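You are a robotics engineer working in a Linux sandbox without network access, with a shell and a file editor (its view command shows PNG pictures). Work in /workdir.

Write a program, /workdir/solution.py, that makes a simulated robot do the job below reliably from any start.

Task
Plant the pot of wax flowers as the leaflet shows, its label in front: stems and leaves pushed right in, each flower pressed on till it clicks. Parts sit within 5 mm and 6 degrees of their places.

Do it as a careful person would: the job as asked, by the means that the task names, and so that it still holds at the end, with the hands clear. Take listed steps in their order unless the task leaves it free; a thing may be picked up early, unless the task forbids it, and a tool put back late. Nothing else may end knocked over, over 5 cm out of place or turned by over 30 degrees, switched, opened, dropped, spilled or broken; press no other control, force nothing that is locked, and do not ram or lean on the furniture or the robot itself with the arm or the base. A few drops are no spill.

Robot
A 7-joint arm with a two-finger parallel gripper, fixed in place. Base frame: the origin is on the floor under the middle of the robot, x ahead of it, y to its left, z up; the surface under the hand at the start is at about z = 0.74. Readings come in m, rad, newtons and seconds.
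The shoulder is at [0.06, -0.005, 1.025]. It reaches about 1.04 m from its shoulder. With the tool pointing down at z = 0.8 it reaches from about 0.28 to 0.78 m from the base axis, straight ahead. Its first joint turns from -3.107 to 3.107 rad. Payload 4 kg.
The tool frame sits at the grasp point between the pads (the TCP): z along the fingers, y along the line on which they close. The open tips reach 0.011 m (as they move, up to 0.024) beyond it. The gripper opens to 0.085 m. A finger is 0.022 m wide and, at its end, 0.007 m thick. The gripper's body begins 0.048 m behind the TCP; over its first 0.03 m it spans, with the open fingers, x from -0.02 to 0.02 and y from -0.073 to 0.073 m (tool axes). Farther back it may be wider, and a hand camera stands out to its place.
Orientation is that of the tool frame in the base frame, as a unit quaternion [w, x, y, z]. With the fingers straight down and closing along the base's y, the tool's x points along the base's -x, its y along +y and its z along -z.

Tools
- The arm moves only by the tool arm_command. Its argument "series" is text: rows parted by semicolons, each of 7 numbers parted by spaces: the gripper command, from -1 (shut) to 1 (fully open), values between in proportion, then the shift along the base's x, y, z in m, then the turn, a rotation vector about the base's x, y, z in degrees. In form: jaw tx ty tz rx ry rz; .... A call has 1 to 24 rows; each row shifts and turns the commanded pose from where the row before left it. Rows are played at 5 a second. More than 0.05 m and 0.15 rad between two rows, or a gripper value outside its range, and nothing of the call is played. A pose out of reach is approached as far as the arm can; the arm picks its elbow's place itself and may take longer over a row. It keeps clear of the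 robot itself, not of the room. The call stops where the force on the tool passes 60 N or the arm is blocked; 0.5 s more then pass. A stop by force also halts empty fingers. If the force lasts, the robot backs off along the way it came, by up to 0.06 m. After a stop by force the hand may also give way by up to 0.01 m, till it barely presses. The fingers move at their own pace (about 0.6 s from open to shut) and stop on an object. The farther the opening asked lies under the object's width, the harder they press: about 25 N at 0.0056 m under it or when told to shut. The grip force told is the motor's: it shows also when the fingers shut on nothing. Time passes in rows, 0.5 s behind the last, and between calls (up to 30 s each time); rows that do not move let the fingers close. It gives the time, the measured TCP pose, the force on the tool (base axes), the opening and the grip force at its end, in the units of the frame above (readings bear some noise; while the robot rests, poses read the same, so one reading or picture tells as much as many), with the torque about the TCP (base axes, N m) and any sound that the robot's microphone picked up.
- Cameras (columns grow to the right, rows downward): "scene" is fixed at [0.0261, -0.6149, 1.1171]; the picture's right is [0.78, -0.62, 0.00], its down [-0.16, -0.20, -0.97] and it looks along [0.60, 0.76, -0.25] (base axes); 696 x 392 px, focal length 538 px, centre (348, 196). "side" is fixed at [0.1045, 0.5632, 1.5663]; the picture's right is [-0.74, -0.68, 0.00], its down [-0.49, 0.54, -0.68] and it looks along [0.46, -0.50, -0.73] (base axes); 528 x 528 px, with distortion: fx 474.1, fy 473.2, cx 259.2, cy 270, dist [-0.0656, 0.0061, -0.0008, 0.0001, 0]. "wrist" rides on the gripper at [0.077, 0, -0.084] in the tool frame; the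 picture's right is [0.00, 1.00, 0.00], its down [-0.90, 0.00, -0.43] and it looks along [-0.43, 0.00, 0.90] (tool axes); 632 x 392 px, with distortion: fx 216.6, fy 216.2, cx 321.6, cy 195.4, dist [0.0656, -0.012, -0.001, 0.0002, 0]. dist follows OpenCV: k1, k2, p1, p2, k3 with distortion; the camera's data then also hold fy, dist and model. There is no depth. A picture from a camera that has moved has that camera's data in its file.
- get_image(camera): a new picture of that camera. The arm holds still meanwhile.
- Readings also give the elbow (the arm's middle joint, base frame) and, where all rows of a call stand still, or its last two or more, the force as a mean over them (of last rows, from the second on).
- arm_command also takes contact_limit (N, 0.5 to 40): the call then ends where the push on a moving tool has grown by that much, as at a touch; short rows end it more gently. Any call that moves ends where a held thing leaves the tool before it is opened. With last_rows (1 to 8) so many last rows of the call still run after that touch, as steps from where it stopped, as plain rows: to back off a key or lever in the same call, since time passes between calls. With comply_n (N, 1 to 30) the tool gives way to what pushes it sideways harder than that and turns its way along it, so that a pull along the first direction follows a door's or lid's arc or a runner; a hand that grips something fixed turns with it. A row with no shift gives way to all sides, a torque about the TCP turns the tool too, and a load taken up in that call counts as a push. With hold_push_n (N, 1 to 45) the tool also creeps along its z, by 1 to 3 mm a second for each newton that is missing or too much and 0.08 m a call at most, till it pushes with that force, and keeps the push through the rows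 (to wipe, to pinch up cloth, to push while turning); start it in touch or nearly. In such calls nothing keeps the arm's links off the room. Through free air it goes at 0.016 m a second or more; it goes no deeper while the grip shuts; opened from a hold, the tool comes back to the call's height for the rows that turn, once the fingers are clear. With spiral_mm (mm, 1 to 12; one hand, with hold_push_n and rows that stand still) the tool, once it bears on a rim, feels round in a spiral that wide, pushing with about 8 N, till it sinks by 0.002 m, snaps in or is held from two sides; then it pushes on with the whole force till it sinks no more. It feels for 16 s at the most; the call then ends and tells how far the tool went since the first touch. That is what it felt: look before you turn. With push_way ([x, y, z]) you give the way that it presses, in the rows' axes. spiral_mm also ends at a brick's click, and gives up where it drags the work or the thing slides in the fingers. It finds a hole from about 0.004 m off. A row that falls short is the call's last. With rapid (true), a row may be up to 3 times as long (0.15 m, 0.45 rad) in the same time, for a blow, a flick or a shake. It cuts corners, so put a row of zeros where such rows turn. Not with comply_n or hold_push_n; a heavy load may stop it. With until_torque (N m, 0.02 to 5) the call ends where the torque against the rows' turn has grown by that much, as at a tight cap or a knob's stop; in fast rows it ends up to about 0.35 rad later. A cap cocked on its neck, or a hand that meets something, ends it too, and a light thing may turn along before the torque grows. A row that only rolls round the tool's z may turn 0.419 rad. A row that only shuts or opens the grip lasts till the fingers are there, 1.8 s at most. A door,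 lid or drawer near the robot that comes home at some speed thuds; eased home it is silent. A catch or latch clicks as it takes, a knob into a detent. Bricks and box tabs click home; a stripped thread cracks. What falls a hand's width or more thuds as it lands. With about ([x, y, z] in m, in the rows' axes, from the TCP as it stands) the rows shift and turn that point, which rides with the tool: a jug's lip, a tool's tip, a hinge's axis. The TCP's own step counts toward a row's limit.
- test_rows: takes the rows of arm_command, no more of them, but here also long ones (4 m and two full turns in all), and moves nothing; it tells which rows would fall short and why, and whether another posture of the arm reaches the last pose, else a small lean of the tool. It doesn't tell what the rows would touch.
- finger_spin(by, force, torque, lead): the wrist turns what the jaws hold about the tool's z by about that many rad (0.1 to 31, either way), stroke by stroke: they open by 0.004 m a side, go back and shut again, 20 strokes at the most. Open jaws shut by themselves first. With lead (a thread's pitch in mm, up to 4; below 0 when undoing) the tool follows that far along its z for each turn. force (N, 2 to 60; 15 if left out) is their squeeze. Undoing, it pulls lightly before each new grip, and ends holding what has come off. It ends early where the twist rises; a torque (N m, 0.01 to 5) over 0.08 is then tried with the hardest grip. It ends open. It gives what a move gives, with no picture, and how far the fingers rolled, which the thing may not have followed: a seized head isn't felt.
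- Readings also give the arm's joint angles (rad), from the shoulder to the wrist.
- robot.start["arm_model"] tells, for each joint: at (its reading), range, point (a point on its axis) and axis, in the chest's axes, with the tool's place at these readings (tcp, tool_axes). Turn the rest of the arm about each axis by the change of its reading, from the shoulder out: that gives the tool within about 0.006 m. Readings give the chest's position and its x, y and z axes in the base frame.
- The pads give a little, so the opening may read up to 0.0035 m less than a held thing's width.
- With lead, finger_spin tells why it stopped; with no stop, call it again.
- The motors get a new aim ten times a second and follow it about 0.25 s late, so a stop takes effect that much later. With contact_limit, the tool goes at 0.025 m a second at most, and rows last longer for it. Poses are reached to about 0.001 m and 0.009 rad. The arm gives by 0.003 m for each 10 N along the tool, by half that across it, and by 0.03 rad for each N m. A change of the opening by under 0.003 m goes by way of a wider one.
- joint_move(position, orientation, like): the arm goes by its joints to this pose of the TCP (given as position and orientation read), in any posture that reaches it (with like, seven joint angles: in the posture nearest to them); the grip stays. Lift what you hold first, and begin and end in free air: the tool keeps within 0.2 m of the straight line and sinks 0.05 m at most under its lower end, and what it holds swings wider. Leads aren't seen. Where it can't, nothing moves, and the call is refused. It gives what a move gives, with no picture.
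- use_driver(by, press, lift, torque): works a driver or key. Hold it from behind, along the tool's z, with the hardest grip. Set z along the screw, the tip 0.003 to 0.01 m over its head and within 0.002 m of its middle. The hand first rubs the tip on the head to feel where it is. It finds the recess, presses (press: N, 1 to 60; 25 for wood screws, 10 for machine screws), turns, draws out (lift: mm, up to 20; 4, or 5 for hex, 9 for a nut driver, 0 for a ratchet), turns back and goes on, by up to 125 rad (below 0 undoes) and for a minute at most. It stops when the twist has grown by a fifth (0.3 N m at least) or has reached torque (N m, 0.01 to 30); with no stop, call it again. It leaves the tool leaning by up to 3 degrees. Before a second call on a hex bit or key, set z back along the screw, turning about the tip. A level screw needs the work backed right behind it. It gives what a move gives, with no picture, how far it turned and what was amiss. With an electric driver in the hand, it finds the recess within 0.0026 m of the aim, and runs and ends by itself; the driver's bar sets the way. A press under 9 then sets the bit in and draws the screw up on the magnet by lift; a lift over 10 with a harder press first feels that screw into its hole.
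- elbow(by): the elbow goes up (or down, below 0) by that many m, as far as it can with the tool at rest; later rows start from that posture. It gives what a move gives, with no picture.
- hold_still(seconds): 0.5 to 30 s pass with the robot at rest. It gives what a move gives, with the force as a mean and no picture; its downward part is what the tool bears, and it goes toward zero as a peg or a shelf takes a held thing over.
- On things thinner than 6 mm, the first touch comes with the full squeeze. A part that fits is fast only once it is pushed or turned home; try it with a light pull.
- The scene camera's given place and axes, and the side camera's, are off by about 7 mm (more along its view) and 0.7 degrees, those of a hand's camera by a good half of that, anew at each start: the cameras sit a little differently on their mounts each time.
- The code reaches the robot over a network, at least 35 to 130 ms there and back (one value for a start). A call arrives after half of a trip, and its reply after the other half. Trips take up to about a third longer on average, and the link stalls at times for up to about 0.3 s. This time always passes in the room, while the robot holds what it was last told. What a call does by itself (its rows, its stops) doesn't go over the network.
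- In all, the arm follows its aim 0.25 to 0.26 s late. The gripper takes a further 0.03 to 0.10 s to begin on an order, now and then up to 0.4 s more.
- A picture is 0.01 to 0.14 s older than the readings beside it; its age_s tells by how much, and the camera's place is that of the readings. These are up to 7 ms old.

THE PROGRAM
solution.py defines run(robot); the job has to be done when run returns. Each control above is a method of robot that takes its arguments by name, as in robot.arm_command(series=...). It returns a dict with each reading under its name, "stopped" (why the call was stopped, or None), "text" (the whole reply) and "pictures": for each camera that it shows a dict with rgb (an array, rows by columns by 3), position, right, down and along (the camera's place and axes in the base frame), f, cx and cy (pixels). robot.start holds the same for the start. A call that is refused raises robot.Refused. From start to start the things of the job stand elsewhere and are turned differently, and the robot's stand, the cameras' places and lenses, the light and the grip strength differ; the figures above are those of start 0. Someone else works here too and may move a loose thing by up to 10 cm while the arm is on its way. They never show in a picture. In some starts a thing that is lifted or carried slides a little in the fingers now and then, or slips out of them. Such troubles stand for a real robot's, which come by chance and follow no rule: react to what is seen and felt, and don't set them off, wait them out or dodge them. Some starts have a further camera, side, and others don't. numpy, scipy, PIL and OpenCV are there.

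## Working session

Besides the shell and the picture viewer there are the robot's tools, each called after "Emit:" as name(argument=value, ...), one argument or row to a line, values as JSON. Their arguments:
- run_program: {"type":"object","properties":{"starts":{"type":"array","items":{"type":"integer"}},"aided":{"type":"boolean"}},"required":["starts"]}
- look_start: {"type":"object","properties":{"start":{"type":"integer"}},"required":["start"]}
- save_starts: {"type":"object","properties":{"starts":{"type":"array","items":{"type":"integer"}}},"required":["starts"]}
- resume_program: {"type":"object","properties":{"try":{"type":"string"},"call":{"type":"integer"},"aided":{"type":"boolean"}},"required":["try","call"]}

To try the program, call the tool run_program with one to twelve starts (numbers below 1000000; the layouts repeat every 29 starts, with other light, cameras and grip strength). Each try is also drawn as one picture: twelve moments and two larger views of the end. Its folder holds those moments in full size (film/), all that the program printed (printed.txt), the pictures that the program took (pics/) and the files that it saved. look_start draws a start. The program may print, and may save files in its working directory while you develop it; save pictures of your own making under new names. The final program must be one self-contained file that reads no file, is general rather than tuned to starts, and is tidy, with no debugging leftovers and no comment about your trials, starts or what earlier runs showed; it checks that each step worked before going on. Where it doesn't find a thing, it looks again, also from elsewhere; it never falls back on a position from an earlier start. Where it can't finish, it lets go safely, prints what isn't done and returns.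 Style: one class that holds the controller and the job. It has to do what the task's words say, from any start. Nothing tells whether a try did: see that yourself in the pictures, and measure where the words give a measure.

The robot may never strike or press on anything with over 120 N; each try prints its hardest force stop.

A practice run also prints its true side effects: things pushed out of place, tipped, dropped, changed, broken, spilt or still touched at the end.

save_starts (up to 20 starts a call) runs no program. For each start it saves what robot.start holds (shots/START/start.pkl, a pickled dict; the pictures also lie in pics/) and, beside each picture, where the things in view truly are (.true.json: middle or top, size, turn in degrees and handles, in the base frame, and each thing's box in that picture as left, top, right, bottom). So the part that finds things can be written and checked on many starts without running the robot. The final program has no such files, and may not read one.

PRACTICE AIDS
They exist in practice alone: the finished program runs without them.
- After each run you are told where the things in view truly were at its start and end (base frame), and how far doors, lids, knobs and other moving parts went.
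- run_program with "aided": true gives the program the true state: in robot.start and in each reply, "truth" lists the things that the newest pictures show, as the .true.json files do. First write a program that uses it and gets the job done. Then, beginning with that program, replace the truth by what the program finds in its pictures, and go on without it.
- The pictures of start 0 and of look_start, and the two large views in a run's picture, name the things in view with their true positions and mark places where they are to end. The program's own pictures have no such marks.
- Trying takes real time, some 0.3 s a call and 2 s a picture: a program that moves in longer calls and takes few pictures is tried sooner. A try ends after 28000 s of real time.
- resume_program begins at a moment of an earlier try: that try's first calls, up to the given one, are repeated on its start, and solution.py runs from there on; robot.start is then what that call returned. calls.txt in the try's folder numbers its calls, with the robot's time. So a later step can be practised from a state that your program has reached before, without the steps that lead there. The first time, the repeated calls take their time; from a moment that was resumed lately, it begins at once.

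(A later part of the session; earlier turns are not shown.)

```bash
cd /workdir; sed -n 400,770p src/d_see.py
```

```text
        height = PETAL_SHAPE[part.kind][1][0]
        middle, tries = part.foot + part.axis * height, []
        axes = [UP, -UP] + [way for tilt in np.arange(25, 160, 22) * DEG
                            for way in circle(UP * np.cos(tilt), UP, np.sin(tilt), int(15 * np.sin(tilt)) + 2)]
        axes.sort(key=lambda axis: -self.contrast(views, self.part_body(part.kind, middle - axis * height, axis), 0.25))
        for axis in [UP] + axes[:5]:
            turned = loose_part(part.kind, middle - axis * height, axis)
            self.refine(turned, views)
            tries.append((self.contrast(views, self.body_of(turned), 0.25), turned))
        self.debug("turn", [(round(float(g)), int(np.arccos(t.axis[2]) / DEG)) for g, t in tries])
        best = max(tries, key=lambda one: one[0])[1]
        part.foot, part.axis = best.foot, best.axis

    def find_head(self, views, kind):
        """The head of this kind, taken to stand upright, if the views show it."""
        low, high = self.masked(views, pot=True), self.masked(views)
        for walled, view in zip(low, high):
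            soil = np.zeros_like(view.free)
            self.blot(view, soil, circle(self.pot, UP, RIM_INNER - 0.004, 24), 1)
            view.free &= walled.free | soil
        shades = [np.maximum(self.shade(view, kind), (kind not in TINTS) * self.shade(view, "sprig")) for view in views]
        raised, peaks = self.footprint(self.holder) | self.footprint(self.pot_hull()), []
        for height in np.arange(0.018, 0.22, 0.012):
            seen, where = (low, self.field) if height < 0.02 else (high, raised)
            plan = self.consensus(seen, shades, height, 2)
            score = (ring_mean(plan, 0, 0.018) - ring_mean(plan, 0.028, 0.04)) * where
            peaks.append((score.max() - 0.5 * height, self.on_grid(summit(score), height)))
        score, middle = max(peaks, key=lambda peak: peak[0])
        part = loose_part(kind, middle - UP * 0.018, UP, steady=middle[2] < self.table + 0.02)
        support = self.refine(part, self.clear_of(views, part))
        part.steady = False
        self.debug(kind, score, support)
        return part if score > 0.2 else None

    def find_standing(self, views, kind):
        """A further stem of this kind that stands in the holder, found by its collar; or None."""
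        collars = self.plan_of(views, "sprig", HOLDER_FLOOR + GRIP_AT[kind], 2) * self.footprint(self.holder)
        collars = cv2.filter2D(collars, -1, disc(0.005) / disc(0.005).sum())
        for other in self.loose:
            collars[self.footprint(circle(other.foot, UP, 0.02, 12)) > 0] = 0
        part = loose_part(kind, self.on_grid(summit(collars), HOLDER_FLOOR), UP, steady=True)
        views = self.clear_of(views, part)
        support = self.refine(part, views)
        gains = {other: self.contrast(views, self.body_of(loose_part(other, part.foot, part.axis)), 0.3)
                 for other in LENGTH if family(other) == "stem"}
        self.debug("standing", kind, collars.max(), support, gains)
        return part if collars.max() > 0.6 and support > 0.5 and max(gains, key=gains.get) == kind else None

    @staticmethod
    def longest_line(points):
        """The two ends of the longest unbroken straight run among points, or None."""
        best, ends, random = 9, None, np.random.default_rng(0)
        for first in points[random.integers(len(points), size=300)] if len(points) else ():
            rays = points - first
            reach = np.linalg.norm(rays, axis=1)
            rays, reach = rays[reach < 0.16], reach[reach < 0.16]
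            if not (reach > 0.035).any():
                continue
            way = unit(random.choice(rays[reach > 0.035]))
            along = rays @ way
            along = np.sort(along[reach ** 2 - along ** 2 < 0.0035 ** 2])
            run = max(np.split(along, np.flatnonzero(np.diff(along) > 0.014) + 1), key=np.ptp)
            score = len(np.unique(run // 0.004)) + 0.01 * len(run)
            if score > best:
                best, ends = score, first + np.outer(run[[0, -1]], way)
        return ends

    def name_rod(self, views, ends, kinds, known=None):
        """The stem or leaf of these kinds that fits the views best along a line, or None."""
        tries = []
        for kind, (low, top), from_top in product(sorted(set(kinds)), (ends, ends[::-1]), (True, False)):
            axis = unit(top - low)
            part = loose_part(kind, top - axis * LENGTH[kind] if from_top else low, axis)
            clear = self.clear_of(views, known or part)
            self.refine(part, clear, 0.006)
            if min(part.foot[2], (part.foot + part.axis * LENGTH[kind])[2]) > self.table - 0.01:
                self.come_to_rest(part)
                support = self.refine(part, clear)
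                tries.append((self.contrast(clear, self.body_of(part), 0.4), support, part))
        gain, support, part = max(tries, key=lambda one: one[0], default=(0, 0, None))
        self.debug("rod", ends, [(t[2].kind, round(float(t[0])), round(t[1], 2)) for t in tries])
        return part if gain > 20 and support > 0.5 else None

    def find_rods(self, views, kinds):
        """Adds those of these stems and leaves to the loose parts that the views show, the low ones first."""
        for heights in (np.array([0.005]), np.arange(0.005, 0.21, 0.004)):
            if not kinds:
                return
            low, high = self.masked(views, pot=True), self.masked(views)
            points = np.vstack([self.on_grid(np.argwhere(
                self.field * self.plan_of(low if height < 0.05 else high, "sprig", height, 2) > 0.6), height)
                for height in heights])
            for _ in range(8):
                ends = self.longest_line(points) if kinds else None
                if ends is None:
                    break
                part, spent = self.name_rod(views, ends, kinds), np.c_[np.linspace(*ends, 50), np.zeros(50)]
                if part is not None:
                    self.loose.append(part)
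                    kinds.remove(part.kind)
                    spent = np.vstack([spent, self.spheres(part.kind, part.foot, part.axis)])
                points = points[(cdist(points, spent[:, :3]) - spent[:, 3]).min(1) > 0.006]

    def find_parts(self, views):
        """Lists the loose parts anew; tells whether all were found that are still needed."""
        views = [self.without(view, self.backdrop) for view in views]
        needed = [step[0] for step in STEPS if step not in self.planted]
        self.loose, rods = [], [kind for kind in needed if family(kind) != "head"]
        for kind in needed:
            part = self.find_standing(views, kind) if family(kind) == "stem" else None
            if part is not None:
                self.loose.append(part)
                rods.remove(kind)
        self.find_rods(views, rods)
        for kind in sorted(needed, key=lambda kind: kind not in TINTS):
            part = self.find_head(views, kind) if family(kind) == "head" else None
            if part is not None:
                self.loose.append(part)
        return len(self.loose) == len(needed)

    # ------------------------------------------------------------ looking around

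    def views_of(self, target, distance, ways, count):
        """So many views of a target, from the first free ones of these ways: heading from outward and pitch."""
        views = []
        for heading, pitch in np.radians([*ways, *SPARE_VIEWS]):
            if len(views) < count and self.viewpoint(target, distance, self.outward(target) + heading, pitch):
                views.append(self.look())
        return views

    def overlook(self, bearing, reach, pitch, distance=0.42):
        """A view from high up of the table at this bearing and distance from the robot, if it can be had."""
        target = np.r_[self.shoulder[:2], self.table] + reach * level(bearing)
        return [self.look()] if self.viewpoint(target, distance, bearing + np.pi, pitch * DEG) else []

    def seek_pot(self):
        """Looks from side to side for the pot; gives its rough place."""
        first, views = self.outward(self.tcp if self.pot is None else self.pot), []
        for swing in (0, 30, -30, 60, -60, 90, -90):
            views += self.overlook(first + swing * DEG, 0.57, 106, 0.48)
            if views:
                self.orient(views, first + swing * DEG)
                place = self.spot_pot(views)
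                if place is not None:
                    return place
        raise Setback("the pot was not seen")

    def place_pot(self, place):
        """Takes the pot to be about here. If it was moved, then this is now where it belongs."""
        if self.pot is None or np.linalg.norm(place - self.pot) > 0.02:
            self.home = place
        self.pot = place

    def measure_pot(self, others=()):
        """Measures the pot from all round, and which way its label faces; gives the views."""
        height = 0.08 if len(self.planted) > 4 else 0.0
        views = self.views_of(self.pot, 0.18 + height, ((250, 55), (180, 60), (110, 55), (40, 60)), count=4)
        self.pot_lost = len(views) < 2 or not self.fit_pot(views)
        if self.pot_lost:
            raise Setback("the pot could not be measured")
        self.mount_doubt = 0.2
        if not self.planted:
            views += self.views_of(self.pot, 0.28, ((30, 33), (330, 33)), count=1)
            score = self.label_score([*views, *others], self.pot, self.pot_yaw)
            self.debug("label", score)
            self.pot_yaw += np.pi * (score < -0.03)
        return views

    def survey(self):
        """Finds everything on the table anew, each time from slightly other places."""
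        self.grip(0.006)
        middle = self.outward(self.seek_pot() if self.pot_lost else self.pot)
        side, views = np.sign(self.outward(self.tcp) - middle + 1e-9), []
        self.surveys += 1
        aside = (0.0, 0.0, 1.0, -1.0)[self.surveys % 4]
        for reach, pitch, bearings in SURVEY:
            for bearing in bearings:
                views += self.overlook(middle + (side * bearing + 5 * aside) * DEG, reach + 0.02 * abs(aside), pitch)
        self.orient(views, middle)
        place = self.spot_pot(views)
        if place is None:
            self.pot_lost = True
            raise Setback("the pot was not seen")
        rim = self.pot_body(place, 0.0, rings=False)
        self.align(self.masked(views), rim, [*SHIFTS[:2] * 0.005, *MOUNT_ERRORS * self.mount_doubt])
        self.place_pot(rim.place)
        self.map_furniture(views)
        complete = self.find_parts(views)
        views += self.measure_pot(views)
        if not complete:
            views += self.views_of(self.pot - UP * 0.05, 0.3, ((320, 40), (260, 40), (180, 50), (100, 40)), count=4)
            self.find_parts(views)
        self.stale = False

    def lose(self, part, reason):
        """Forgets a loose part that is not as it was taken to be."""
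        self.loose, self.stale = [other for other in self.loose if other is not part], True
        raise Setback(f"the {part.kind} {reason}")

    def inspect(self, part):
        """Measures from close by how a loose part lies."""
        head = family(part.kind) == "head"
        middle, things = part.foot + part.axis * LENGTH[part.kind] / 2, self.obstacles(part)
        distance, ways = 0.16 if head else 0.2, []
        things = things[np.linalg.norm(things[:, :3] - middle, axis=1) > 0.03]
        for pitch, heading in product((33, 55) if head else (55, 70), (300, 230, 130, 60, 180)):
            eye = self.camera_pose(middle, distance, self.outward(middle) + heading * DEG, pitch * DEG)
            if self.sight(eye[0] + eye[1] @ CAMERA_AT, middle, things) > 0.012:
                ways.append((heading, pitch))
        self.grip(0.006)
        views = self.views_of(middle, distance, ways + [(250, 80), (110, 80), (180, 80)], count=3)
        clear = self.clear_of(views, part)
        if head:
            self.refine(part, clear, 0.006, WIDE_REACHES)
            self.turn_head(part, clear)
        else:
            self.refine(part, clear, 0.006, WIDE_REACHES)
            found = self.name_rod(views, part.foot + np.outer([0, LENGTH[part.kind]], part.axis), [part.kind], part)
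            part.foot, part.axis = (found or part).foot, (found or part).axis
        self.come_to_rest(part)
        support = self.refine(part, clear)
        self.debug("inspected", part, support, len(views))
        if len(views) < 2 or support < 0.35:
            self.lose(part, "was not seen from close by")
        part.views = views

    def track(self, part, strict=True):
        """Corrects a loose part's pose from a new view; if strict, it must still be there."""
        views, seen = self.clear_of([self.look()], part), loose_part(part.kind, part.foot, part.axis, part.steady)
        support = self.refine(seen, views, reaches=WIDE_REACHES)
        moved = np.linalg.norm(seen.foot - part.foot + (seen.axis - part.axis) * GRIP_AT[part.kind])
        self.debug("tracked", seen, support, moved, strict)
        if strict and (support < 0.3 or moved > (0.006 if part.views else 0.012)):
            self.lose(part, "is not where it was")
        if part.views and (family(part.kind) == "head" or not part.steady):
            self.refine(part, self.clear_of(part.views, part) + views)
        elif support > 0.4:
            part.foot, part.axis = seen.foot, seen.axis

    def track_pot(self, view):
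        """Corrects the pot's pose from a view that looks down on its rim; a flat view does not tell its distance."""
        ray, body = unit(self.camera(view)[0] - self.pot), self.pot_body(self.pot, self.pot_yaw)
        if ray[2] < 0.06:
            return
        toward = unit(ray * [1, 1, 0])
        moves = [np.cross(UP, toward) * 0.0015, toward * 0.0015 * (ray[2] > 0.45), TURNS[2] * 0.008]
        support = self.align(self.masked([view]), body, moves, WIDE_REACHES)
        self.debug("pot tracked", body, support)
        if support < 0.3:
            self.pot_lost = True
            raise Setback("the pot is not where it was")
        self.pot, self.pot_yaw = body.place, np.arctan2(body.axes[1, 0], body.axes[0, 0])

    def held_body(self, slide=0.0, swing=0.0):
        """The held part's body, had it slid toward its foot and swung about the grip by that much."""
        hold = self.held
        axis = turn(ACROSS * swing) @ hold.axis
        foot = hold.foot + hold.axis * hold.at - axis * (hold.at + slide)
        body = self.part_body(hold.kind, self.tcp + self.axes @ foot, self.axes @ axis,
                              self.axes @ np.cross(axis, ACROSS))
        for piece in body.pieces[1:] if family(hold.kind) == "stem" else ():
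            piece.shade, piece.sign = "light", -1    # between the fingers the collar is nearly black
        return body

    def petal_drift(self, view):
        """By how many pixels the held head's petals have moved in the picture since it was taken."""
        pictures = []
        for one in (self.held.view, view):
            light = self.shade(one, "light")
            detail = blur(light, 1) - blur(light, 3)
            pictures.append(np.clip(128 + 50 * detail / np.sqrt(blur(detail ** 2, 6) + 1e-4), 0, 255).astype(np.uint8))
        hold = self.held
        middle = self.tcp + self.axes @ (hold.foot + hold.axis * LENGTH[hold.kind] * 0.75)
        column, row = self.project(view, middle).astype(int)
        match = cv2.matchTemplate(pictures[1][row - 38:row + 39, column - 24:column + 25],
                                  pictures[0][row - 18:row + 19, column - 22:column + 23], cv2.TM_CCOEFF_NORMED).max(1)
        best = np.clip(match.argmax(), 1, len(match) - 2)
        before, peak, after = match[best - 1:best + 2]
        self.debug("drift", best - 20 + (after - before) / (4 * peak - 2 * before - 2 * after), peak)
        return abs(best - 20 + (after - before) / (4 * peak - 2 * before - 2 * after))

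    def fit_rod(self, view, sliding, swinging):
        """Corrects the hold of a stem or leaf that may have slid or swung, if its foot shows against a clear ground."""
        hold, view = self.held, self.without(view, self.parts() + [0, 0, 0, 0.002])
        bodies = [self.held_body(0.0, share * 16 * DEG) if swinging else self.held_body(share * 0.008)
                  for share in np.linspace(-1, 1, 41)]
        tips = self.project(view, np.array([body.place + body.axes[:, 1] * ROD for body in bodies]))
        end = np.argmax(sample(self.shade(view, "green"), tips) < 0.15)
        around = tips[end] + [[-8, 2], [0, -3], [8, 2]]
        if not end or sample(self.shade(view, "green"), around).max() > 0.15 or sample(view.free, tips[end:end + 1]) < 1:
            return
        body = bodies[end - 1]
        grip = body.axes[:, 2] * hold.at
        support = self.align([view], body, [
            self.axes[:, 1] * 0.0007, 0.01 * pivot(grip, body.axes[:, 1]), body.axes[:, 2] * 0.0015 * sliding,
            self.axes[:, 0] * 0.0005 * sliding * swinging, 0.03 * pivot(grip, self.axes[:, 1]) * swinging])
        self.debug("hold", support, 0, (end - 21) * 0.8, ((body.place - self.tcp) @ self.axes - hold.foot) * 1000)
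        if support > 0.4:
            hold.foot, hold.axis = (body.place - self.tcp) @ self.axes, body.axes[:, 2] @ self.axes

    def track_hold(self, view):
        """Follows a part that shifts in the fingers. A head or leaf that shifts far has to be taken anew."""
        hold = self.held
        if family(hold.kind) == "head":
            slid = self.petal_drift(view) > 2.5
        else:
            self.fit_rod(view, sliding=hold.kind != "leaf", swinging=True)
            slid = hold.kind == "leaf" and np.linalg.norm(hold.axis - hold.first_axis) > 8 * DEG
        if slid:
            raise Setback(f"the {hold.kind} has slid in the fingers")

    def planted_body(self, step, across=None, proud=0.0, lean=0.0):
        """The body of a planted part that stands proud of its seat and leans outward by that much."""
        foot, axis = self.seat(*step)
        middle = self.socket(step[1])[0] - axis * (SOCKET_DEPTH - proud) / 2
        leaning = turn(level(self.pot_yaw + SOCKETS[step[1]][0] + np.pi / 2) * lean)
        return self.part_body(step[0], middle + leaning @ (foot + axis * proud - middle), leaning @ axis, across,
                              hidden=SOCKET_DEPTH - proud + 0.002)

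    def fit_planted(self, views, step, doubt, *guess):
        """Fits a planted part whose height is in that much doubt. Gives its body and the share of its outline seen."""
        body, (mouth, axis) = self.planted_body(step, *guess), self.socket(step[1])
        arm = mouth - axis * SOCKET_DEPTH / 2 - body.place
        moves = [*(0.025 * pivot(arm, way) for way in body.axes.T[:2]), *SHIFTS[:2] * 0.0005,
                 axis * doubt, np.r_[0, 0, 0, body.axes[:, 2] * 0.1 * (step[0] == "leaf")]]
        return body, self.align(self.masked(views, step, stem_step(step[1])), body, moves, WIDE_REACHES)

    def verify(self, step, views=()):
        """Makes sure that a part is in its seat, from new views if these do not show it; gives the views that do."""
        foot, axis = self.seat(*step)
        top = foot + axis * (LENGTH[step[0]] - 0.015)
        for ways in (None, ((250, 55), (130, 55), (190, 60), (40, 60)), ((300, 45), (60, 45), (180, 75), (220, 70))):
            if ways:
                self.grip(0.006)
                views = self.views_of(top, 0.16, ways, count=2)
            body, support = self.fit_planted(views, step, 0.002) if views else (None, 0.0)
            self.debug("verify", step, body, support)
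            if support > 0.4 and abs((body.place - foot) @ axis) < 0.005:
                return views
        self.planted.remove(step)
        self.stale = True
        raise Setback(f"the {step[0]} is not in its place")

    def stem_top(self, views, name):
        """The tip of the peg on a planted stem."""
        step = stem_step(name)
        body, support = self.fit_planted(views, step, 0.0007)
        self.debug("stem top", step, body, support)
        if support < 0.3:
            raise Setback(f"the {step[0]} is not to be seen in its socket")
        return body.place + body.axes[:, 2] * LENGTH[step[0]]

    def measure_blade(self, name):
        """The normal of a planted leaf's blade, and how far the leaf stands proud of its seat."""
        step = ("leaf", name)
        foot, axis = self.seat(*step)
        inward = (np.arctan2(-axis[1], -axis[0]) - self.outward(foot)) / DEG
        self.grip(0.006)
        views = self.views_of(foot + axis * BLADE_AT, 0.16, [(inward + swing, pitch) for swing, pitch in (
            (0, 65), (50, 35), (-50, 35), (25, 60), (-25, 60))], count=3)
        clear = self.masked(views, step)
        guesses = sorted(product(circle(np.zeros(3), axis, 1.0, 24)[:12], np.arange(0, 0.025, 0.006), np.array([1, 3, 6]) * DEG),
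                         key=lambda guess: -self.contrast(clear, self.planted_body(step, *guess), 0.25))
        body, support = max((self.fit_planted(views, step, 0.003, *guess) for guess in guesses[:6]), key=lambda fit: fit[1])
        self.debug("blade", step, body, support, len(views))
        if support < 0.55:
            self.planted.remove(step)
            self.stale = True
            raise Setback("the leaf is not in its socket")
        return unit(np.cross(axis, np.cross(body.axes[:, 1], axis))), (body.place - foot) @ axis
```

```bash
cd /workdir; cat src/e_job.py; cat dev/harness.py; cat mk.sh dev/sm.sh
```

```text
    # ------------------------------------------------------------------ handling

    def rise(self, height, way=None):
        """Backs out along a straight line, also when a first try is cut short."""
        goal = self.tcp + (self.way_out if way is None else way) * height
        if not self.slide(goal, step=0.015):
            self.slide(goal, step=0.015)

    def check_grip(self):
        if self.state["width"] < 0.4 * WIDTH[family(self.held.kind)]:
            kind, self.held, self.stale = self.held.kind, None, True
            raise Setback(f"the {kind} is not in the hand")

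    def pick(self, part, way):
        """Takes a loose part, looking at it again all the way down."""
        self.grip(way.opening)
        self.travel(way.joints)
        for back in (0.035, 0.008):
            self.track(part)
            taken = self.skewed(part, way.hold.at, way.skew)
            place, axes = self.tool_pose(way.hold, taken.foot, taken.axis, way.across)
            self.settle(place + UP * back, axes, within=0.002 if back > 0.01 else 0.0012)
        for force in (2.5, 4):
            self.slide(place - UP * 0.003 * (part.axis[2] < 0.9), axes, step=0.003, contact_limit=force)
            if self.tcp[2] - place[2] < 0.005:
                break
        else:
            part.steady, part.views = False, []
            raise Setback(f"the fingers met something above the {part.kind}")
        self.track(part, strict=False)
        taken = self.skewed(part, way.hold.at, way.skew)
        hold = SimpleNamespace(kind=part.kind, at=way.hold.at, axis=unit(taken.axis @ self.axes * [1, 0, 1]),
                               foot=(taken.foot - self.tcp) @ self.axes * [1, 0, 1])
        self.grip(0.0)
        self.loose, self.held = [other for other in self.loose if other is not part], hold
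        self.check_grip()
        hold.view, hold.first_axis = self.look(), hold.axis
        if part.kind == "leaf":
            self.fit_rod(hold.view, sliding=True, swinging=False)
        self.rise(0.075, part.axis if self.sunk(part) else UP)
        self.check_grip()

    def press(self, place, axes, way, force, beyond=0.004):
        """Pushes along -way toward a pose till it meets that force; tells how far short it is."""
        self.slide(place - way * beyond, axes, step=0.004, contact_limit=force)
        self.check_grip()
        return (self.tcp - place) @ way

    def set_down(self, rest):
        """Lays the held part on the table."""
        hold = self.held
        way = self.easiest(self.reaches(hold, rest.foot, rest.axis, self.obstacles()))
        self.travel(way.joints)
        self.check_grip()
        place, axes = self.tool_pose(hold, rest.foot, rest.axis, way.across)
        self.slide(place + UP * 0.02, axes, step=0.01, contact_limit=3)
        for force in (2, 4, 6):
            if self.press(place, axes, UP, force, beyond=0.012) < 0.003:
                break
        self.held = None
        self.grip(max(TAKING[family(hold.kind)], self.state["width"] + 0.012))
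        self.loose.append(loose_part(hold.kind, rest.foot, rest.axis))
        self.rise(0.075)

    def put_away(self):
        """Lays down a part that could not be fitted; a stem or leaf as flat as the hold allows."""
        self.check_grip()
        kind, things = self.held.kind, self.obstacles()
        name = next(step[1] for step in STEPS if step[0] == kind and step not in self.planted)
        rests = list(islice(self.resting_places(loose_part(kind, self.tcp, UP), name, self.tcp), 15))
        for tilt, rest in product((0, 15, 30, 45), rests):
            rest = loose_part(kind, rest.foot, unit(rest.axis + UP * np.tan(tilt * DEG)))
            if self.reaches(self.held, rest.foot, rest.axis, things):
                self.stale |= tilt > 0
                return self.set_down(rest)
        raise Setback(f"there is no place to lay the {kind} down")

    def move_aside(self, part, way, rest):
        self.pick(part, way)
        self.set_down(rest)

    def observe(self):
        """Measures the pot and the hold again; gives the view."""
        view = self.look()
        self.check_grip()
        self.track_pot(view)
        self.track_hold(view)
        return view

    def hover(self, name):
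        """Brings the held part over its seat, first high enough to see whether the pot is still there."""
        self.travel(self.lifted(self.easiest(self.fittings(self.held, name)).joints, 0.06))
        self.observe()
        way = self.easiest(self.fittings(self.held, name))
        self.travel(way.joints)
        self.way_out = self.socket(name)[1]
        return way

    def insert(self, name):
        """Sets the held stem or leaf into its socket and lets go."""
        kind = self.held.kind
        way = self.hover(name)
        short = LEAF_SHORT if kind == "leaf" else 0.0
        for miss in ROD_NUDGES:
            for gap in (0.015, 0.005):
                self.observe()
                foot, axis = self.seat(kind, name)
                place, axes = self.tool_pose(self.held, foot, axis, way.across)
                place += frame(axis, way.across) @ miss
                self.settle(place + axis * (SOCKET_DEPTH + gap), axes, within=0.002 if gap > 0.005 else 0.0009)
            if any(self.press(place + axis * short, axes, axis, force, 0.0 if short else 0.004) < (0.004 if short else 0.008)
                   for force in (3, 5)):
                break
            self.slide(place + axis * (SOCKET_DEPTH + 0.02), axes, step=0.01)
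        else:
            raise Setback(f"the {kind} did not find its socket")
        if short:
            self.track_pot(self.look())
        elif self.press(place, axes, axis, 8, beyond=0.01) < -0.008:
            raise Setback(f"the {kind} did not meet the bottom of its socket")
        self.held = None
        self.grip(LEAVING[family(kind)])
        if short:
            self.leave_leaf(axis)
        self.rise(way.back - short)

    def leave_leaf(self, axis):
        """Draws the open fingers from under a leaf's blade, square to its stalk, so that they do not lift it out."""
        back, things = -self.axes[:, 2], self.obstacles()
        ways = [unit(back - axis * (back @ axis) * share) for share in (1.0, 0.7, 0.4)]
        self.rise(0.025, next((way for way in ways
                               if self.clearance(self.tcp + way * 0.025, self.axes, self.opening, things) > 0.005), back))
        self.rise(0.025, back)

    def snap_on(self, place, axes, axis):
        """Presses the held head down; tells whether it clicked. One that sticks on its peg is let go to right itself."""
        clicks = self.clicks
        for force in (4, 6, 8, 14):
            if abs(self.press(place, axes, axis, force, beyond=0.008)) > 0.003 or self.clicks > clicks:
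                break
            if force in (6, 8):
                self.grip(LEAVING["head"])
                self.grip(0.0)
        return self.clicks > clicks

    def crown(self, name, views):
        """Presses the held head onto its stem, which these views show, till it clicks; then lets go."""
        kind = self.held.kind
        way = self.hover(name)
        for miss in HEAD_NUDGES:
            views.append(self.observe())
            foot, axis = self.seat(kind, name)
            place, axes = self.tool_pose(self.held, self.stem_top(views, name) - axis * PEG, axis, way.across)
            place += frame(axis, way.across) @ miss
            self.settle(place + axis * (PEG + 0.005), axes, within=0.0009)
            if self.snap_on(place, axes, axis):
                break
            views = []
            self.slide(place + axis * way.back, axes, step=0.01)
        else:
            raise Setback(f"the {kind} did not click")
        place, axes = self.tool_pose(self.held, foot, axis, way.across)
        self.slide(place + axis * ((self.tcp - place) @ axis), axes)
        self.held = None
        self.grip(LEAVING["head"])
        self.rise(way.back)

    def square(self, name):
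        """Tells whether a leaf is home and faces the front. If not, pinches its blade, turns it and pushes it in."""
        normal, proud = self.measure_blade(name)
        foot, axis = self.seat("leaf", name)
        front = level(self.pot_yaw - np.pi / 2)
        normal = normal * np.sign(normal @ front)
        error = np.arctan2(np.cross(normal, front) @ axis, normal @ front)
        self.debug("blade error", name, error / DEG, proud)
        if name in self.pushed and abs(error) < 4 * DEG and proud < 0.003:
            return True
        things, ways = self.obstacles(("leaf", name)), []
        for lean, share, side, above in product((0, 10, 20, -10), (0, 0.25, 0.5), (1, -1), (0.075, 0.045)):
            along = -np.array([np.sin(lean * DEG), 0.0, np.cos(lean * DEG)])
            hold = SimpleNamespace(kind="leaf", foot=UP * 0.018 - along * 0.104, axis=along)
            opening = 0.02 + 0.022 * abs(np.sin(share * error))
            first, last = (self.approaches(hold, foot, axis, [side * across], axis,
                                           [(back, width) for back in (0.0, 0.02, 0.04, above)], things, foot + axis * 0.1)
                           for across, width in ((turn(axis * share * error) @ normal, opening), (front, 0.018)))
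            for way, end in product(first, last):
                if np.abs(way.joints - end.joints).max() < 2:
                    way.cost += end.cost + 0.02 * abs(lean) + 3 * abs(share * error) - 40 * above
                    way.opening, way.end = opening, end.across
                    ways.append(way)
        way = self.easiest(ways)
        self.grip(way.opening)
        self.travel(way.joints)
        self.way_out = axis
        self.track_pot(self.look())
        foot, axis = self.seat("leaf", name)
        place, axes = self.tool_pose(way.hold, foot, axis, way.across)
        self.settle(place + axis * 0.04, axes)
        self.slide(place, axes, step=0.005, contact_limit=4)
        self.grip(0.0)
        place, axes = self.tool_pose(way.hold, foot, axis, way.end)
        self.slide(place + axis * ((self.tcp - place) @ axis), axes)
        self.slide(place - axis * 0.018, axes, step=0.003, contact_limit=4)
        self.grip(0.018)
        self.rise(way.back)
        self.pushed.add(name)
        return False

    def beside_pot(self):
        """The obstacles other than the pot."""
        things = self.obstacles()
        return things[(np.linalg.norm(things[:, :2] - self.pot[:2], axis=1) > RIM_OUTER) | (things[:, 2] < self.table + 0.012)]

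    def move_pot(self, amount, shift):
        """Turns and shifts the empty pot on the table with the fingertips pressed on its soil."""
        self.grip(0.078)
        over, things, ways = UP * (self.finger_reach(self.opening) - SOIL_DEPTH), self.beside_pot(), []
        for side, wrist in product((1, -1), repeat=2):
            axes = frame(-UP, level(self.pot_yaw + side * np.pi / 2))
            joints = self.inverse(self.pot + over + UP * 0.05, axes, wrist)
            room = min(self.clearance(self.pot + over + shift * share, turn(UP * amount * share) @ axes,
                                      self.opening, things) for share in np.linspace(0, 1, 8))
            if joints is not None and abs(joints[6] + amount) < 2.9 and room > 0:
                ways.append(SimpleNamespace(cost=4 * max(0, 1 - room / 0.02), joints=joints, axes=axes))
        way = self.easiest(ways)
        self.travel(way.joints)
        self.track_pot(self.look())
        self.settle(self.pot + over + UP * 0.008, way.axes)
        self.track_pot(self.look())
        if self.slide(self.pot + over - UP * 0.008, way.axes, step=0.003, contact_limit=3):
            raise Setback("the fingers did not meet the soil")
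        count = int(max(abs(amount) / 0.17, np.linalg.norm(shift) / 0.005)) + 1
        self.command([np.zeros(6)] * 4 + [np.r_[shift, UP * amount] / count] * count, hold_push_n=22)
        self.grip(0.085)
        self.rise(0.07)
        self.pot, self.pot_yaw = self.pot + shift, self.pot_yaw + amount
        self.measure_pot()

    # ------------------------------------------------------------------- the job

    def can_shift(self, shift):
        """Whether the pot keeps clear of other things if it is shifted so."""
        things = self.beside_pot()
        radii = things[:, 3] + np.where(things[:, 2] < self.table + 0.012, 0.046, RIM_OUTER)
        rooms = cdist((self.pot + np.outer(np.linspace(0, 1, 5), shift))[:, :2], things[:, :2]) - radii
        return (rooms >= np.minimum(rooms[0], 0.01)).all()

    def make_room(self):
        """Moves a leaf away from the pot while that is still empty and can itself give way; tells whether none is near."""
        for leaf in self.loose:
            middle = leaf.foot + leaf.axis * GRIP_AT["leaf"]
            if leaf.kind == "leaf" and np.linalg.norm((middle - self.pot)[:2]) < 0.13:
                self.make_sure_of(leaf)
                detour = self.plan_detour(leaf, "left")
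                shift = max(filter(self.can_shift, circle(np.zeros(3), UP, 0.04, 24)),
                            key=lambda shift: np.linalg.norm(self.pot + shift - middle), default=None)
                if (detour is None or detour[0].cost > 3) and shift is not None and np.linalg.norm(self.pot - self.home) < 0.02:
                    self.move_pot(0.0, shift)
                elif detour is not None:
                    self.move_aside(leaf, *detour)
                else:
                    continue
                return False
        return True

    def face_label(self):
        """Tells whether the pot is at home and within reach, its label toward the robot; if not, moves it so."""
        error = wrap(np.arctan2(self.pot[1], self.pot[0]) - np.pi / 2 - self.pot_yaw)
        beyond = max(0.0, np.linalg.norm((self.home - self.shoulder)[:2]) - POT_REACH)
        shift = (self.home - level(self.outward(self.home)) * beyond - self.pot) * [1, 1, 0]
        shift = next(filter(self.can_shift, np.outer([1, 0.75, 0.5, 0], shift)))
        if abs(error) < 6 * DEG and np.linalg.norm(shift) < 0.015:
            return True
        self.move_pot(np.clip(1.06 * error, -110 * DEG, 110 * DEG), shift)
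        return False

    def make_sure_of(self, part):
        if not part.steady and not part.views:
            self.inspect(part)

    def choose(self, kind, name):
        """The nearest loose part of this kind that can be fitted from where it lies; if none can, the nearest."""
        parts = sorted((part for part in self.loose if part.kind == kind),
                       key=lambda part: np.linalg.norm(part.foot - self.socket(name)[0]))
        if not parts:
            self.stale = True
            raise Setback(f"the {kind} was not seen")
        for part in parts:
            self.make_sure_of(part)
            way = self.plan(part, name)
            if way is not None:
                return part, way
        return parts[0], None

    def fit(self, kind, name):
        """Fits a part, or lays it where it can be taken better."""
        head = family(kind) == "head"
        part, way = self.choose(kind, name)
        if way is None:
            detour = self.plan_detour(part, name)
            if detour is None:
                self.lose(part, "is out of the hand's reach")
            return self.move_aside(part, *detour)
        views = self.verify(stem_step(name)) if head else []
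        self.pick(part, self.plan(part, name) if head else way)
        if abs(self.state["width"] / WIDTH[family(kind)] - 1) > 0.3:
            raise Setback(f"the {kind} is not held as planned")
        self.track_hold(self.look())
        try:
            self.crown(name, views) if head else self.insert(name)
        except Setback:
            # A stem or leaf that has left the fingers may have dropped into its socket.
            if head or self.held is not None:
                raise
            self.rise(0.075)
        self.planted.append((kind, name))
        if kind != "leaf":
            self.verify((kind, name), [self.look()])

    def carry_out(self, kind, name):
        """Works on a step; tells whether it is done."""
        if stem_step(name) not in self.planted:
            self.pushed.discard(name)
            self.fit(*stem_step(name))
        elif (kind, name) not in self.planted:
            self.fit(kind, name)
        return (kind, name) in self.planted and (kind != "leaf" or self.square(name))

    def audit(self):
        """Looks once more whether every flower is in its place."""
        views = self.views_of(self.pot + UP * 0.08, 0.22, ((250, 60), (180, 65), (110, 60), (40, 60)), count=4)
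        for step in STEPS:
            if family(step[0]) == "head" and step in self.planted:
                self.verify(step, views)
        return True

    def recover(self):
        """Finds what was lost and empties the hand."""
        if self.pot_lost and self.pot is not None:
            self.place_pot(self.seek_pot())
            self.measure_pot()
        if self.held is not None:
            self.put_away()

    def persist(self, task, *details):
        """Repeats a task till it tells that it is done, putting right what went wrong; tells whether it was."""
        for _ in range(TRIES):
            try:
                self.recover()
                if self.stale:
                    self.survey()
                if task(*details):
                    return True
            except self.troubles as trouble:
                print(f"Setback: {trouble}.")
                self.debug("setback", trouble)
                if self.tcp[2] < self.table + 0.3:
                    self.rise(0.06)
        return False

    def plant(self):
        """Does the job as far as it can; gives what is left undone."""
        if not (self.persist(self.make_room) or self.pot is not None) or not self.persist(self.face_label):
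            return ["the pot is not turned with its label in front", "nothing is planted"]
        for _ in range(2):
            for index, step in enumerate(STEPS):
                if not self.persist(self.carry_out, *step):
                    return [f"{kind} ({name})" for kind, name in STEPS[index:]]
            self.persist(self.audit)
            if len(self.planted) == len(STEPS):
                return []
        return [f"{kind} ({name})" for kind, name in STEPS if (kind, name) not in self.planted]

    def work(self):
        undone = self.plant()
        for _ in range(3):
            try:
                if self.held is not None:
                    self.put_away()
                self.travel(self.lifted(self.joints, max(0.0, self.table + 0.35 - self.tcp[2])))
                break
            except self.troubles as trouble:
                print(f"Setback: {trouble}.")
        print(f"Not done: {'; '.join(undone)}." if undone else "The pot is planted.")


import pickle,builtins,time,traceback,inspect
_log=open('log.txt','w')
def log(*a): builtins.print(*a,file=_log,flush=True)
def print(*a): log('##',*a)
np.set_printoptions(precision=4,suppress=True,linewidth=200)
NAMES={'red rose head':'red head','pink peony head':'pink head','orange succulent head':'orange head','blue blossom head':'blue head','white daisy head':'white head','leaf pick':'leaf'}
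def mm(v): return '['+' '.join('%.1f'%(x*1000) for x in v)+']'
class Rec:
    def __init__(s,robot):
        s.r=robot; s.start=robot.start; s.Refused=robot.Refused; s.f=open('replies.pkl','wb'); s.n=0; s.pics=0; s.put('start',{},robot.start)
    def put(s,name,k,o):
        if isinstance(o,dict) and o.get('pictures'): o=dict(o,pictures={c:{a:b for a,b in p.items() if a!='rgb'} for c,p in o['pictures'].items()})
        pickle.dump((name,k,o),s.f); s.f.flush()
    def __getattr__(s,name):
        def call(**k):
            s.n+=1; s.pics+=name=='get_image'
            try: o=getattr(s.r,name)(**k)
            except s.Refused as e: s.put(name,k,str(e)); log('  refused',name,str(e)[:80]); raise
            s.put(name,k,o); return o
        return call
class Logged(Florist):
    T=[]; known={}
    def look(s):
        v=super().look(); v.n=s.robot.pics; s.T=[dict(t,kind=NAMES.get(t['name'],t['name'])) for t in s.state.get('truth') or []]
        s.seen=getattr(s,'seen',[])[-40:]+[s.T]
        return v
    def near(s,kind,c,back=1):
        for T in [sum(s.seen[-back:],[])]:
            L=[t for t in T if t['kind']==kind]
            if L: return min(L,key=lambda t:np.linalg.norm(t['centre']-c))
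    def err(s,kind,foot,axis,back=1,F=np.eye(3)):
        c=foot+axis*LENGTH[kind]/2; t=s.near(kind,c,back)
        if t is None: return '(no truth)'
        d=c-t['centre']; tl=np.degrees(np.arccos(np.clip(axis[2],-1,1)))
        return '%s%s tilt %.0f/%.0f'%('!!' if np.linalg.norm(d)>0.005 or abs(tl-t['tilt'])>8 else '',mm(d@F),tl,t['tilt'])+(' yaw %.0f'%(wrap(np.arctan2(axis[1],axis[0])+np.pi/2-t['yaw']*DEG)/DEG) if t['tilt']>45 else '')
    def poterr(s,p,y):
        L=[t for t in s.T if 'clay' in t['name']]
        return '(no truth)' if not L else '%s %.1f'%(mm(p-np.r_[L[0]['centre'][:2],0.8133]),wrap(y-L[0]['yaw']*DEG)/DEG)
    def at(s): return 't%.0f c%d p%d'%(s.state['time_s'],s.robot.n,s.robot.pics)
    def take(s,r):
        super().take(r); st=s.state['stopped']
        if st and 'as was asked' not in st: log('  !! stop',s.at(),st[:90])
        H=[l for l in s.state['text'].split('\n') if 'heard' in l]
        if H: log('  ',s.at(),H)
    def swing(s,g):
        super().swing(g)
        if np.abs(s.joints-g).max()>0.2 and abs(g[1])>0.1: log('  !! posture off',g,s.joints)
    def find_parts(s,V):
        r=super().find_parts(V); log(' found',len(s.loose),r,s.at(),len(V),'views')
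        for p in s.loose:
            e=s.err(p.kind,p.foot,p.axis,len(V))
            if '!!' in e or len(s.planted): log('   ',p.kind,p.steady,p.foot.round(3),e)
        return r
    def debug(s,tag,*a):
        if tag=='pot fit': log('  pot fit',s.poterr(a[0],a[1]*DEG),a[2],mm(a[3]),s.at())
        elif tag=='pot tracked': log('    pot %s %.2f'%(s.poterr(a[0].place,np.arctan2(a[0].axes[1,0],a[0].axes[0,0])),a[1]),s.at())
        elif tag=='inspected': log('  inspected',a[0].kind,a[0].steady,s.err(a[0].kind,a[0].foot,a[0].axis),'%.2f'%a[1],a[2],s.at())
        elif tag=='tracked': log('    tracked',s.err(a[0].kind,a[0].foot,a[0].axis,1,s.axes),'%.2f moved %.1f'%(a[1],a[2]*1000),s.at())
        elif tag=='hold': log('    hold %.2f slide %.0f swing %.0f'%(a[0],a[1]*1000,a[2]),a[3].round(1))
        elif tag=='drift': log('    drift %.1f %.2f'%a)
        elif tag in('verify','stem top','blade'):
            st,b,su=a[:3]
            if b is not None:
                f,ax=s.seat(*st); F=s.axes if tag=='stem top' else frame(ax,level(s.pot_yaw+SOCKETS[st[1]][0]+np.pi/2))
                log('   ',tag,st[0],'%.2f'%su,'top off',mm((b.place-f+(b.axes[:,2]-ax)*LENGTH[st[0]])@F),'err',s.err(st[0],b.place,b.axes[:,2],1,F),s.at())
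        elif tag=='blade error':
            f,ax=s.seat('leaf',a[0]); t=s.near('leaf',f+ax*.06)
            log('  blade error %.1f proud %.1f'%(a[1],a[2]*1000),t and ('true yaw %.0f'%(wrap(2*(t['yaw']*DEG-s.pot_yaw))/2/DEG),mm((t['centre']-f-ax*.059)@frame(ax,ACROSS))))
        elif tag in('inside','label','pot score'): log('   ',tag,np.round(a,2))
        elif tag in('leaflet','holder'): log('   ',tag,'%.2f'%a[0])
        elif tag=='setback': log('  ',s.at())
    def inhand(s):
        h=s.held; t=s.near(h.kind,s.tcp); dr=''
        if t is not None:
            c=(t['centre']-s.tcp)@s.axes; tl=t['tilt']-np.degrees(np.arccos(np.clip((s.axes@h.first_axis)[2],-1,1)))
            if not hasattr(h,'c0'): h.c0=c
            if np.linalg.norm(c-h.c0)>0.002 or abs(tl)>4: dr='TRUE DRIFT %s %.0f'%(mm(c-h.c0),tl)
        log('    inhand',s.err(h.kind,s.tcp+s.axes@h.foot,s.axes@h.axis,1,s.axes),'w',s.state['width'],dr)
    def track_hold(s,v):
        try: super().track_hold(v)
        finally: s.inhand()
    def rise(s,*a):
        if s.held is not None and not hasattr(s.held,'c0') and hasattr(s.held,'view'):
            t=s.near(s.held.kind,s.tcp)
            if t is not None: s.held.c0=(t['centre']-s.tcp)@s.axes
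        super().rise(*a)
    def pick(s,part,w):
        log(part.kind,s.at(),'lean %.0f'%(np.arctan2(-w.hold.axis[0],-w.hold.axis[2])/DEG),'at %.3f skew %.0f room %.1f cost %.1f'%(w.hold.at,w.skew/DEG,w.room*1000,w.cost)); super().pick(part,w)
    def set_down(s,r): log('  set down',r.foot.round(3),r.axis.round(2),s.at()); super().set_down(r)
    def move_pot(s,a,sh): log('move pot %.0f'%(a/DEG),mm(sh),s.at()); super().move_pot(a,sh)
    def hover(s,name):
        w=super().hover(name); log('  fit',name,'room %.1f cost %.1f'%(w.room*1000,w.cost)); return w
    def press(s,p,R,a,F,*q,**k):
        e0=s.tcp-p+(s.axes-R)@s.held.foot; r=super().press(p,R,a,F,*q,**k); e=s.tcp-p+(s.axes-R)@s.held.foot; f=frame(a,R[:,1]); log('  press',F,mm(e0@f),mm(e@f),s.state['ft_force'],bool(s.state['stopped'])); return r

def run(robot):
    s=Logged(Rec(robot))
    try: s.work(); log('END',s.at())
    except Exception: log(traceback.format_exc()); builtins.print('CRASH')
#!/bin/bash
cd /workdir; cat src/a_head.py src/b_arm.py src/c_plan.py src/d_see.py src/e_job.py dev/harness.py > solution.py; python -m py_compile solution.py; python -m pyflakes solution.py 2>/dev/null | head
#!/bin/bash
for d in /workdir/runs/$1_*; do echo "== ${d##*/} presses: $(grep -c '^  press' $d/log.txt)"; grep -E '##|!!|refused|DRIFT|END|Error|found.*False' $d/log.txt | grep -v 'The pot is planted' | cut -c1-130 | uniq | head -${2:-14}; done
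```

```bash
cd /workdir; ls runs/034_start21 runs/034_start21/film | head -40; cat runs/034_start21/log.txt | cut -c1-170 | head -60; cat dev/at.py; cat /tmp/ed.py
```

```text
runs/034_start21:
calls.txt
film
film.png
log.txt
pics
printed.txt
replies.pkl
solution.py

runs/034_start21/film:
00_0s.png
01_57s.png
02_115s.png
03_181s.png
04_280s.png
05_435s.png
06_601s.png
07_780s.png
08_966s.png
09_1191s.png
10_1468s.png
11_1717s.png
    pot score [0.76 0.14]
    pot score [0.53 0.05]
    leaflet 0.83
    holder 0.73
 found 12 True t44 c31 p13 12 views
  pot fit [0.5 0.2 -0.3] 179.7 [0.98 0.97 0.93 0.96] [-0.2 1.6 -3.0 -2.4 4.9 7.3] t70 c39 p17
    label [-1.17]
move pot 96 [-0.1 0.6 0.0] t75 c42 p18
    pot [0.1 0.2 -0.3] -0.4 0.97 t82 c46 p19
    pot [0.1 0.1 -0.3] -0.3 0.97 t84 c48 p20
  pot fit [0.4 -0.1 -0.6] 0.4 [0.97 0.97 0.93 0.96] [-0.2 1.3 -2.7 -2.1 4.9 7.3] t108 c60 p24
    label [0.31]
long stem t113 c63 p25 lean 20 at 0.143 skew 0 room 43.6 cost 0.0
    tracked [0.1 -0.5 -0.0] tilt 2/1 0.95 moved 0.8 t121 c67 p26
    tracked [-0.0 -0.2 0.0] tilt 1/1 0.96 moved 0.2 t122 c69 p27
    tracked [-0.2 -0.2 0.1] tilt 1/1 0.96 moved 0.2 t124 c72 p28
    hold 0.95 slide 0 swing -1 [-0.9  0.1  0.6]
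    inhand [-1.1 0.0 0.8] tilt 1/2 w 0.0128 
    pot [0.1 -0.5 -0.6] 0.4 0.96 t132 c79 p31
    hold 0.95 slide 0 swing -1 [-1.7  0.1  2.2]
    inhand [-0.9 0.1 -0.3] tilt 1/0 w 0.0122 TRUE DRIFT [-0.1 -0.4 2.5] -1
  fit centre room 60.0 cost 0.0
    pot [-0.2 -0.4 -0.6] 0.4 0.96 t134 c81 p32
    hold 0.94 slide 0 swing 0 [ 0.7 -0.6 -0.1]
    inhand [-0.4 -0.1 0.5] tilt 0/1 w 0.0122 
    pot [-0.2 -0.4 -0.6] 0.4 0.96 t135 c83 p33
    hold 0.95 slide 0 swing -1 [-0.2  0.5  0.4]
    inhand [-1.2 0.1 0.8] tilt 0/1 w 0.0122 
  press 3 [-0.2 -0.1 36.7] [0.1 -0.3 0.6] [-0.5, 0.2, 0.7] True
  press 8 [0.1 -0.3 0.6] [0.7 -0.6 0.6] [0.1, 0.7, -0.2] True
    verify long stem 0.93 top off [1.8 4.7 0.3] err [-0.1 0.1 -0.5] tilt 2/2 t144 c90 p34
medium stem t144 c90 p34 lean 0 at 0.108 skew 0 room 33.7 cost 0.0
    tracked [-0.3 -0.9 -0.5] tilt 0/0 0.91 moved 0.3 t149 c93 p35
    tracked [-0.1 -0.8 -0.5] tilt 0/0 0.93 moved 0.1 t150 c95 p36
    tracked [-0.2 -1.0 -0.5] tilt 0/0 0.95 moved 0.3 t152 c98 p37
    hold 0.90 slide 0 swing -2 [-2.  -1.3  0.3]
    inhand [-0.4 -0.2 -0.6] tilt 1/0 w 0.0128 
    pot [0.7 -0.3 -0.6] 0.4 0.97 t160 c105 p40
    hold 0.93 slide 0 swing 0 [ 0.3  0.2 -0.3]
    inhand [-0.7 -0.8 0.3] tilt 14/15 w 0.0128 
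  fit back left room 21.4 cost 0.3
    pot [0.7 -0.3 -0.6] 0.4 0.97 t169 c111 p41
    hold 0.93 slide 0 swing 0 [0.6 0.3 0.6]
    inhand [-0.9 -0.6 0.6] tilt 14/14 w 0.0128 
    pot [0.5 -0.2 -0.6] 0.4 0.97 t171 c113 p42
    hold 0.93 slide 0 swing -1 [-0.2  0.5  0.1]
    inhand [-1.2 -0.5 -0.1] tilt 14/15 w 0.0128 
  press 3 [0.5 0.2 36.4] [0.4 -0.4 0.3] [0.5, -0.2, 0.5] True
  press 8 [0.4 -0.4 0.3] [0.1 -0.3 0.3] [-0.7, -0.1, 0.5] True
    verify medium stem 0.90 top off [3.5 0.3 1.0] err [0.3 0.1 0.5] tilt 16/16 t179 c119 p43
medium stem t179 c119 p43 lean 0 at 0.108 skew 0 room 37.8 cost 0.2
    tracked [0.5 -0.7 -0.5] tilt 0/0 0.92 moved 0.7 t183 c122 p44
    tracked [0.9 -0.7 -0.5] tilt 0/0 0.94 moved 0.3 t185 c124 p45
    tracked [0.5 -0.8 -0.5] tilt 1/0 0.96 moved 0.5 t188 c127 p46
    hold 0.94 slide 0 swing -2 [-2.   0.3  0.6]
    inhand [0.1 -0.3 0.8] tilt 0/0 w 0.0129 
    pot [0.9 -0.3 -0.6] 0.4 0.92 t196 c134 p49
    hold 0.87 slide 0 swing 0 [0.3 0.4 0. ]
    inhand [-0.1 -0.7 0.5] tilt 14/14 w 0.0129 
  fit back right room 20.2 cost 0.4
import sys; sys.path.insert(0,'/workdir/dev')
from rp import *
exec(compile(''.join(open(f'/workdir/src/{f}.py').read() for f in ('a_head','b_arm','c_plan','d_see','e_job')),'all','exec'))
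np.set_printoptions(precision=4,suppress=True,linewidth=200)
def mm(v): return '['+' '.join('%.1f'%(x*1000) for x in v)+']'
class At(Florist):
    def __init__(s,run):
        s.run=run; s.S=snapshots(run); s.F=picfiles(run); s.D={}
        class R:
            start=replies(run)[0][2]; Refused=Replay.Refused
            def get_image(r,camera): return dict(s.S[s.n]['state'],pictures={'wrist':dict(s.S[s.n]['picture'],rgb=cv2.imread(s.F[s.n])[:,:,::-1].copy())})
        super().__init__(R())
    def goto(s,n):
        import copy
        s.n=n; s.__dict__.update({k:copy.deepcopy(s.S[n].get(k,[])) for k in KEEP}); s.fixwalls(); s.T=s.S[n]['T']; v=s.look(); v.n=n; return v
    def fixwalls(s):
        if not s.walls and len(s.backdrop):
            b=s.backdrop[:1008,:3].reshape(36,28,3); n=unit((b[0,-1]-b[0,0])*[1,1,0]); f=b[:,0].mean(0)-0.014*n
            s.walls=[(-w,-w@f-far) for w,far in ((n,WALL_BEHIND),(np.cross(UP,n),WALL_LEFT))]
    def debug(s,*a): s.D[a[0]]=a[1:]
    def near(s,kind,c): return min((t for t in s.T if t['kind']==kind),key=lambda t:np.linalg.norm(t['centre']-c),default=None)
    def by(s,name): return [n for n,d in s.S.items() if name in d['by']]
    def draw(s,v,bodies,half=(60,50),sc=4,at=None,gain=1.):
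        c=s.project(v,at if at is not None else bodies[0].place+bodies[0].axes@np.vstack([p.points for p in bodies[0].pieces]).mean(0)).round()+.5
        im=np.ascontiguousarray(crop(v.rgb*gain,*c,2*half[0],2*half[1],sc).clip(0,255).astype(np.uint8))
        for b in bodies:
            for pc,_,px,_,_ in s.outline(v,b):
                for q in (px-c+half)*sc-.5: cv2.circle(im,q.round().astype(int).tolist(),1,(255,0,255) if pc.shade=='green' else (0,255,255),-1)
        return im
def sub(f,old,new,count=1):
    p=f'/workdir/src/{f}.py'; s=open(p).read()
    assert old in s,(f,old)
    assert count==0 or s.count(old)==count,(f,old,s.count(old))
    open(p,'w').write(s.replace(old,new))
def between(f,a,b,new):
    p=f'/workdir/src/{f}.py'; s=open(p).read(); i=s.index(a); j=s.index(b,i) if b else len(s)
    open(p,'w').write(s[:i]+new+s[j:])
```

Emit:
look_start(
  start=21,
)

```text
time_s: 0.0
position: [0.4639, -0.0193, 1.045]
orientation: [0.001, 0.001, 1.0, 0.0]
ft_force: [-0.6, 0.3, -0.3]
wrist_torque: [0.0, -0.02, -0.01]
width: 0.0851
gripper_force: 0.1
joint angles: [2.169, -0.752, 1.459, 1.614, 0.749, 1.614, 2.431]
elbow: [0.229, -0.2292, 1.3372]
chest position: [0.0, 0.0001, 1.0248]
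chest axes: [[1.0, -0.0002, 0.0], [0.0002, 1.0, 0.0], [0.0, 0.0, 1.0]]
pictures: runs/035_start21/pics/000_scene.png, runs/035_start21/pics/000_wrist.png, runs/035_start21/pics/000_side.png
```

```bash
cd /workdir; grep -nE '##|!!|move pot|set down|^leaf|found' runs/034_start21/log.txt | cut -c1-150 | head -50; cat dev/mkstate.py dev/resume.py
```

```text
5: found 12 True t44 c31 p13 12 views
8:move pot 96 [-0.1 0.6 0.0] t75 c42 p18
250:leaf t689 c481 p144 lean 40 at 0.058 skew 0 room 23.2 cost 0.1
277:## Setback: the leaf is out of the hand's reach.
282: found 1 True t833 c582 p174 12 views
285:## Setback: the leaf is out of the hand's reach.
290: found 1 True t903 c624 p190 12 views
293:## Setback: the leaf is out of the hand's reach.
298: found 1 True t974 c666 p206 12 views
301:## Setback: the leaf is out of the hand's reach.
306: found 1 True t1044 c708 p222 12 views
309:## Setback: the leaf is out of the hand's reach.
314: found 1 True t1114 c750 p238 12 views
317:## Setback: the leaf is out of the hand's reach.
322: found 1 True t1185 c792 p254 12 views
325:## Setback: the leaf is out of the hand's reach.
330: found 1 True t1256 c834 p270 12 views
333:## Setback: the leaf is out of the hand's reach.
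338: found 1 True t1328 c876 p286 12 views
341:## Setback: the leaf is out of the hand's reach.
346: found 1 True t1399 c918 p302 12 views
349:## Setback: the leaf is out of the hand's reach.
354: found 1 True t1470 c960 p318 12 views
357:## Setback: the leaf is out of the hand's reach.
362: found 1 True t1542 c1002 p334 12 views
365:## Setback: the leaf is out of the hand's reach.
370: found 1 True t1614 c1044 p350 12 views
373:## Setback: the leaf is out of the hand's reach.
378: found 1 True t1686 c1086 p366 12 views
381:## Setback: the leaf is out of the hand's reach.
383:## Not done: leaf (right).
exec(open('dev/at.py').read())
run,n=sys.argv[1],int(sys.argv[2]); s=At(run); h=s.S[n]['held']
v=s.goto(h.seen) if h is not None and h.seen else None
s.goto(n)
if v: s.held.view=v
pickle.dump({'start':replies(run)[0][2],'d':{k:getattr(s,k) for k in KEEP}},open(f'dev/state_{run}_{n}.pkl','wb')); print(s.S[n]['call'])

def restored(robot,run,n):
    import sys; sys.path.insert(0,'/workdir/dev')
    S=pickle.load(open(f'/workdir/dev/state_{run}_{n}.pkl','rb'))
    now=robot.start; r=Rec(robot); r.start=S['start']; s=Logged(r); s.__dict__.update(S['d']); s.state=now
    return s
```

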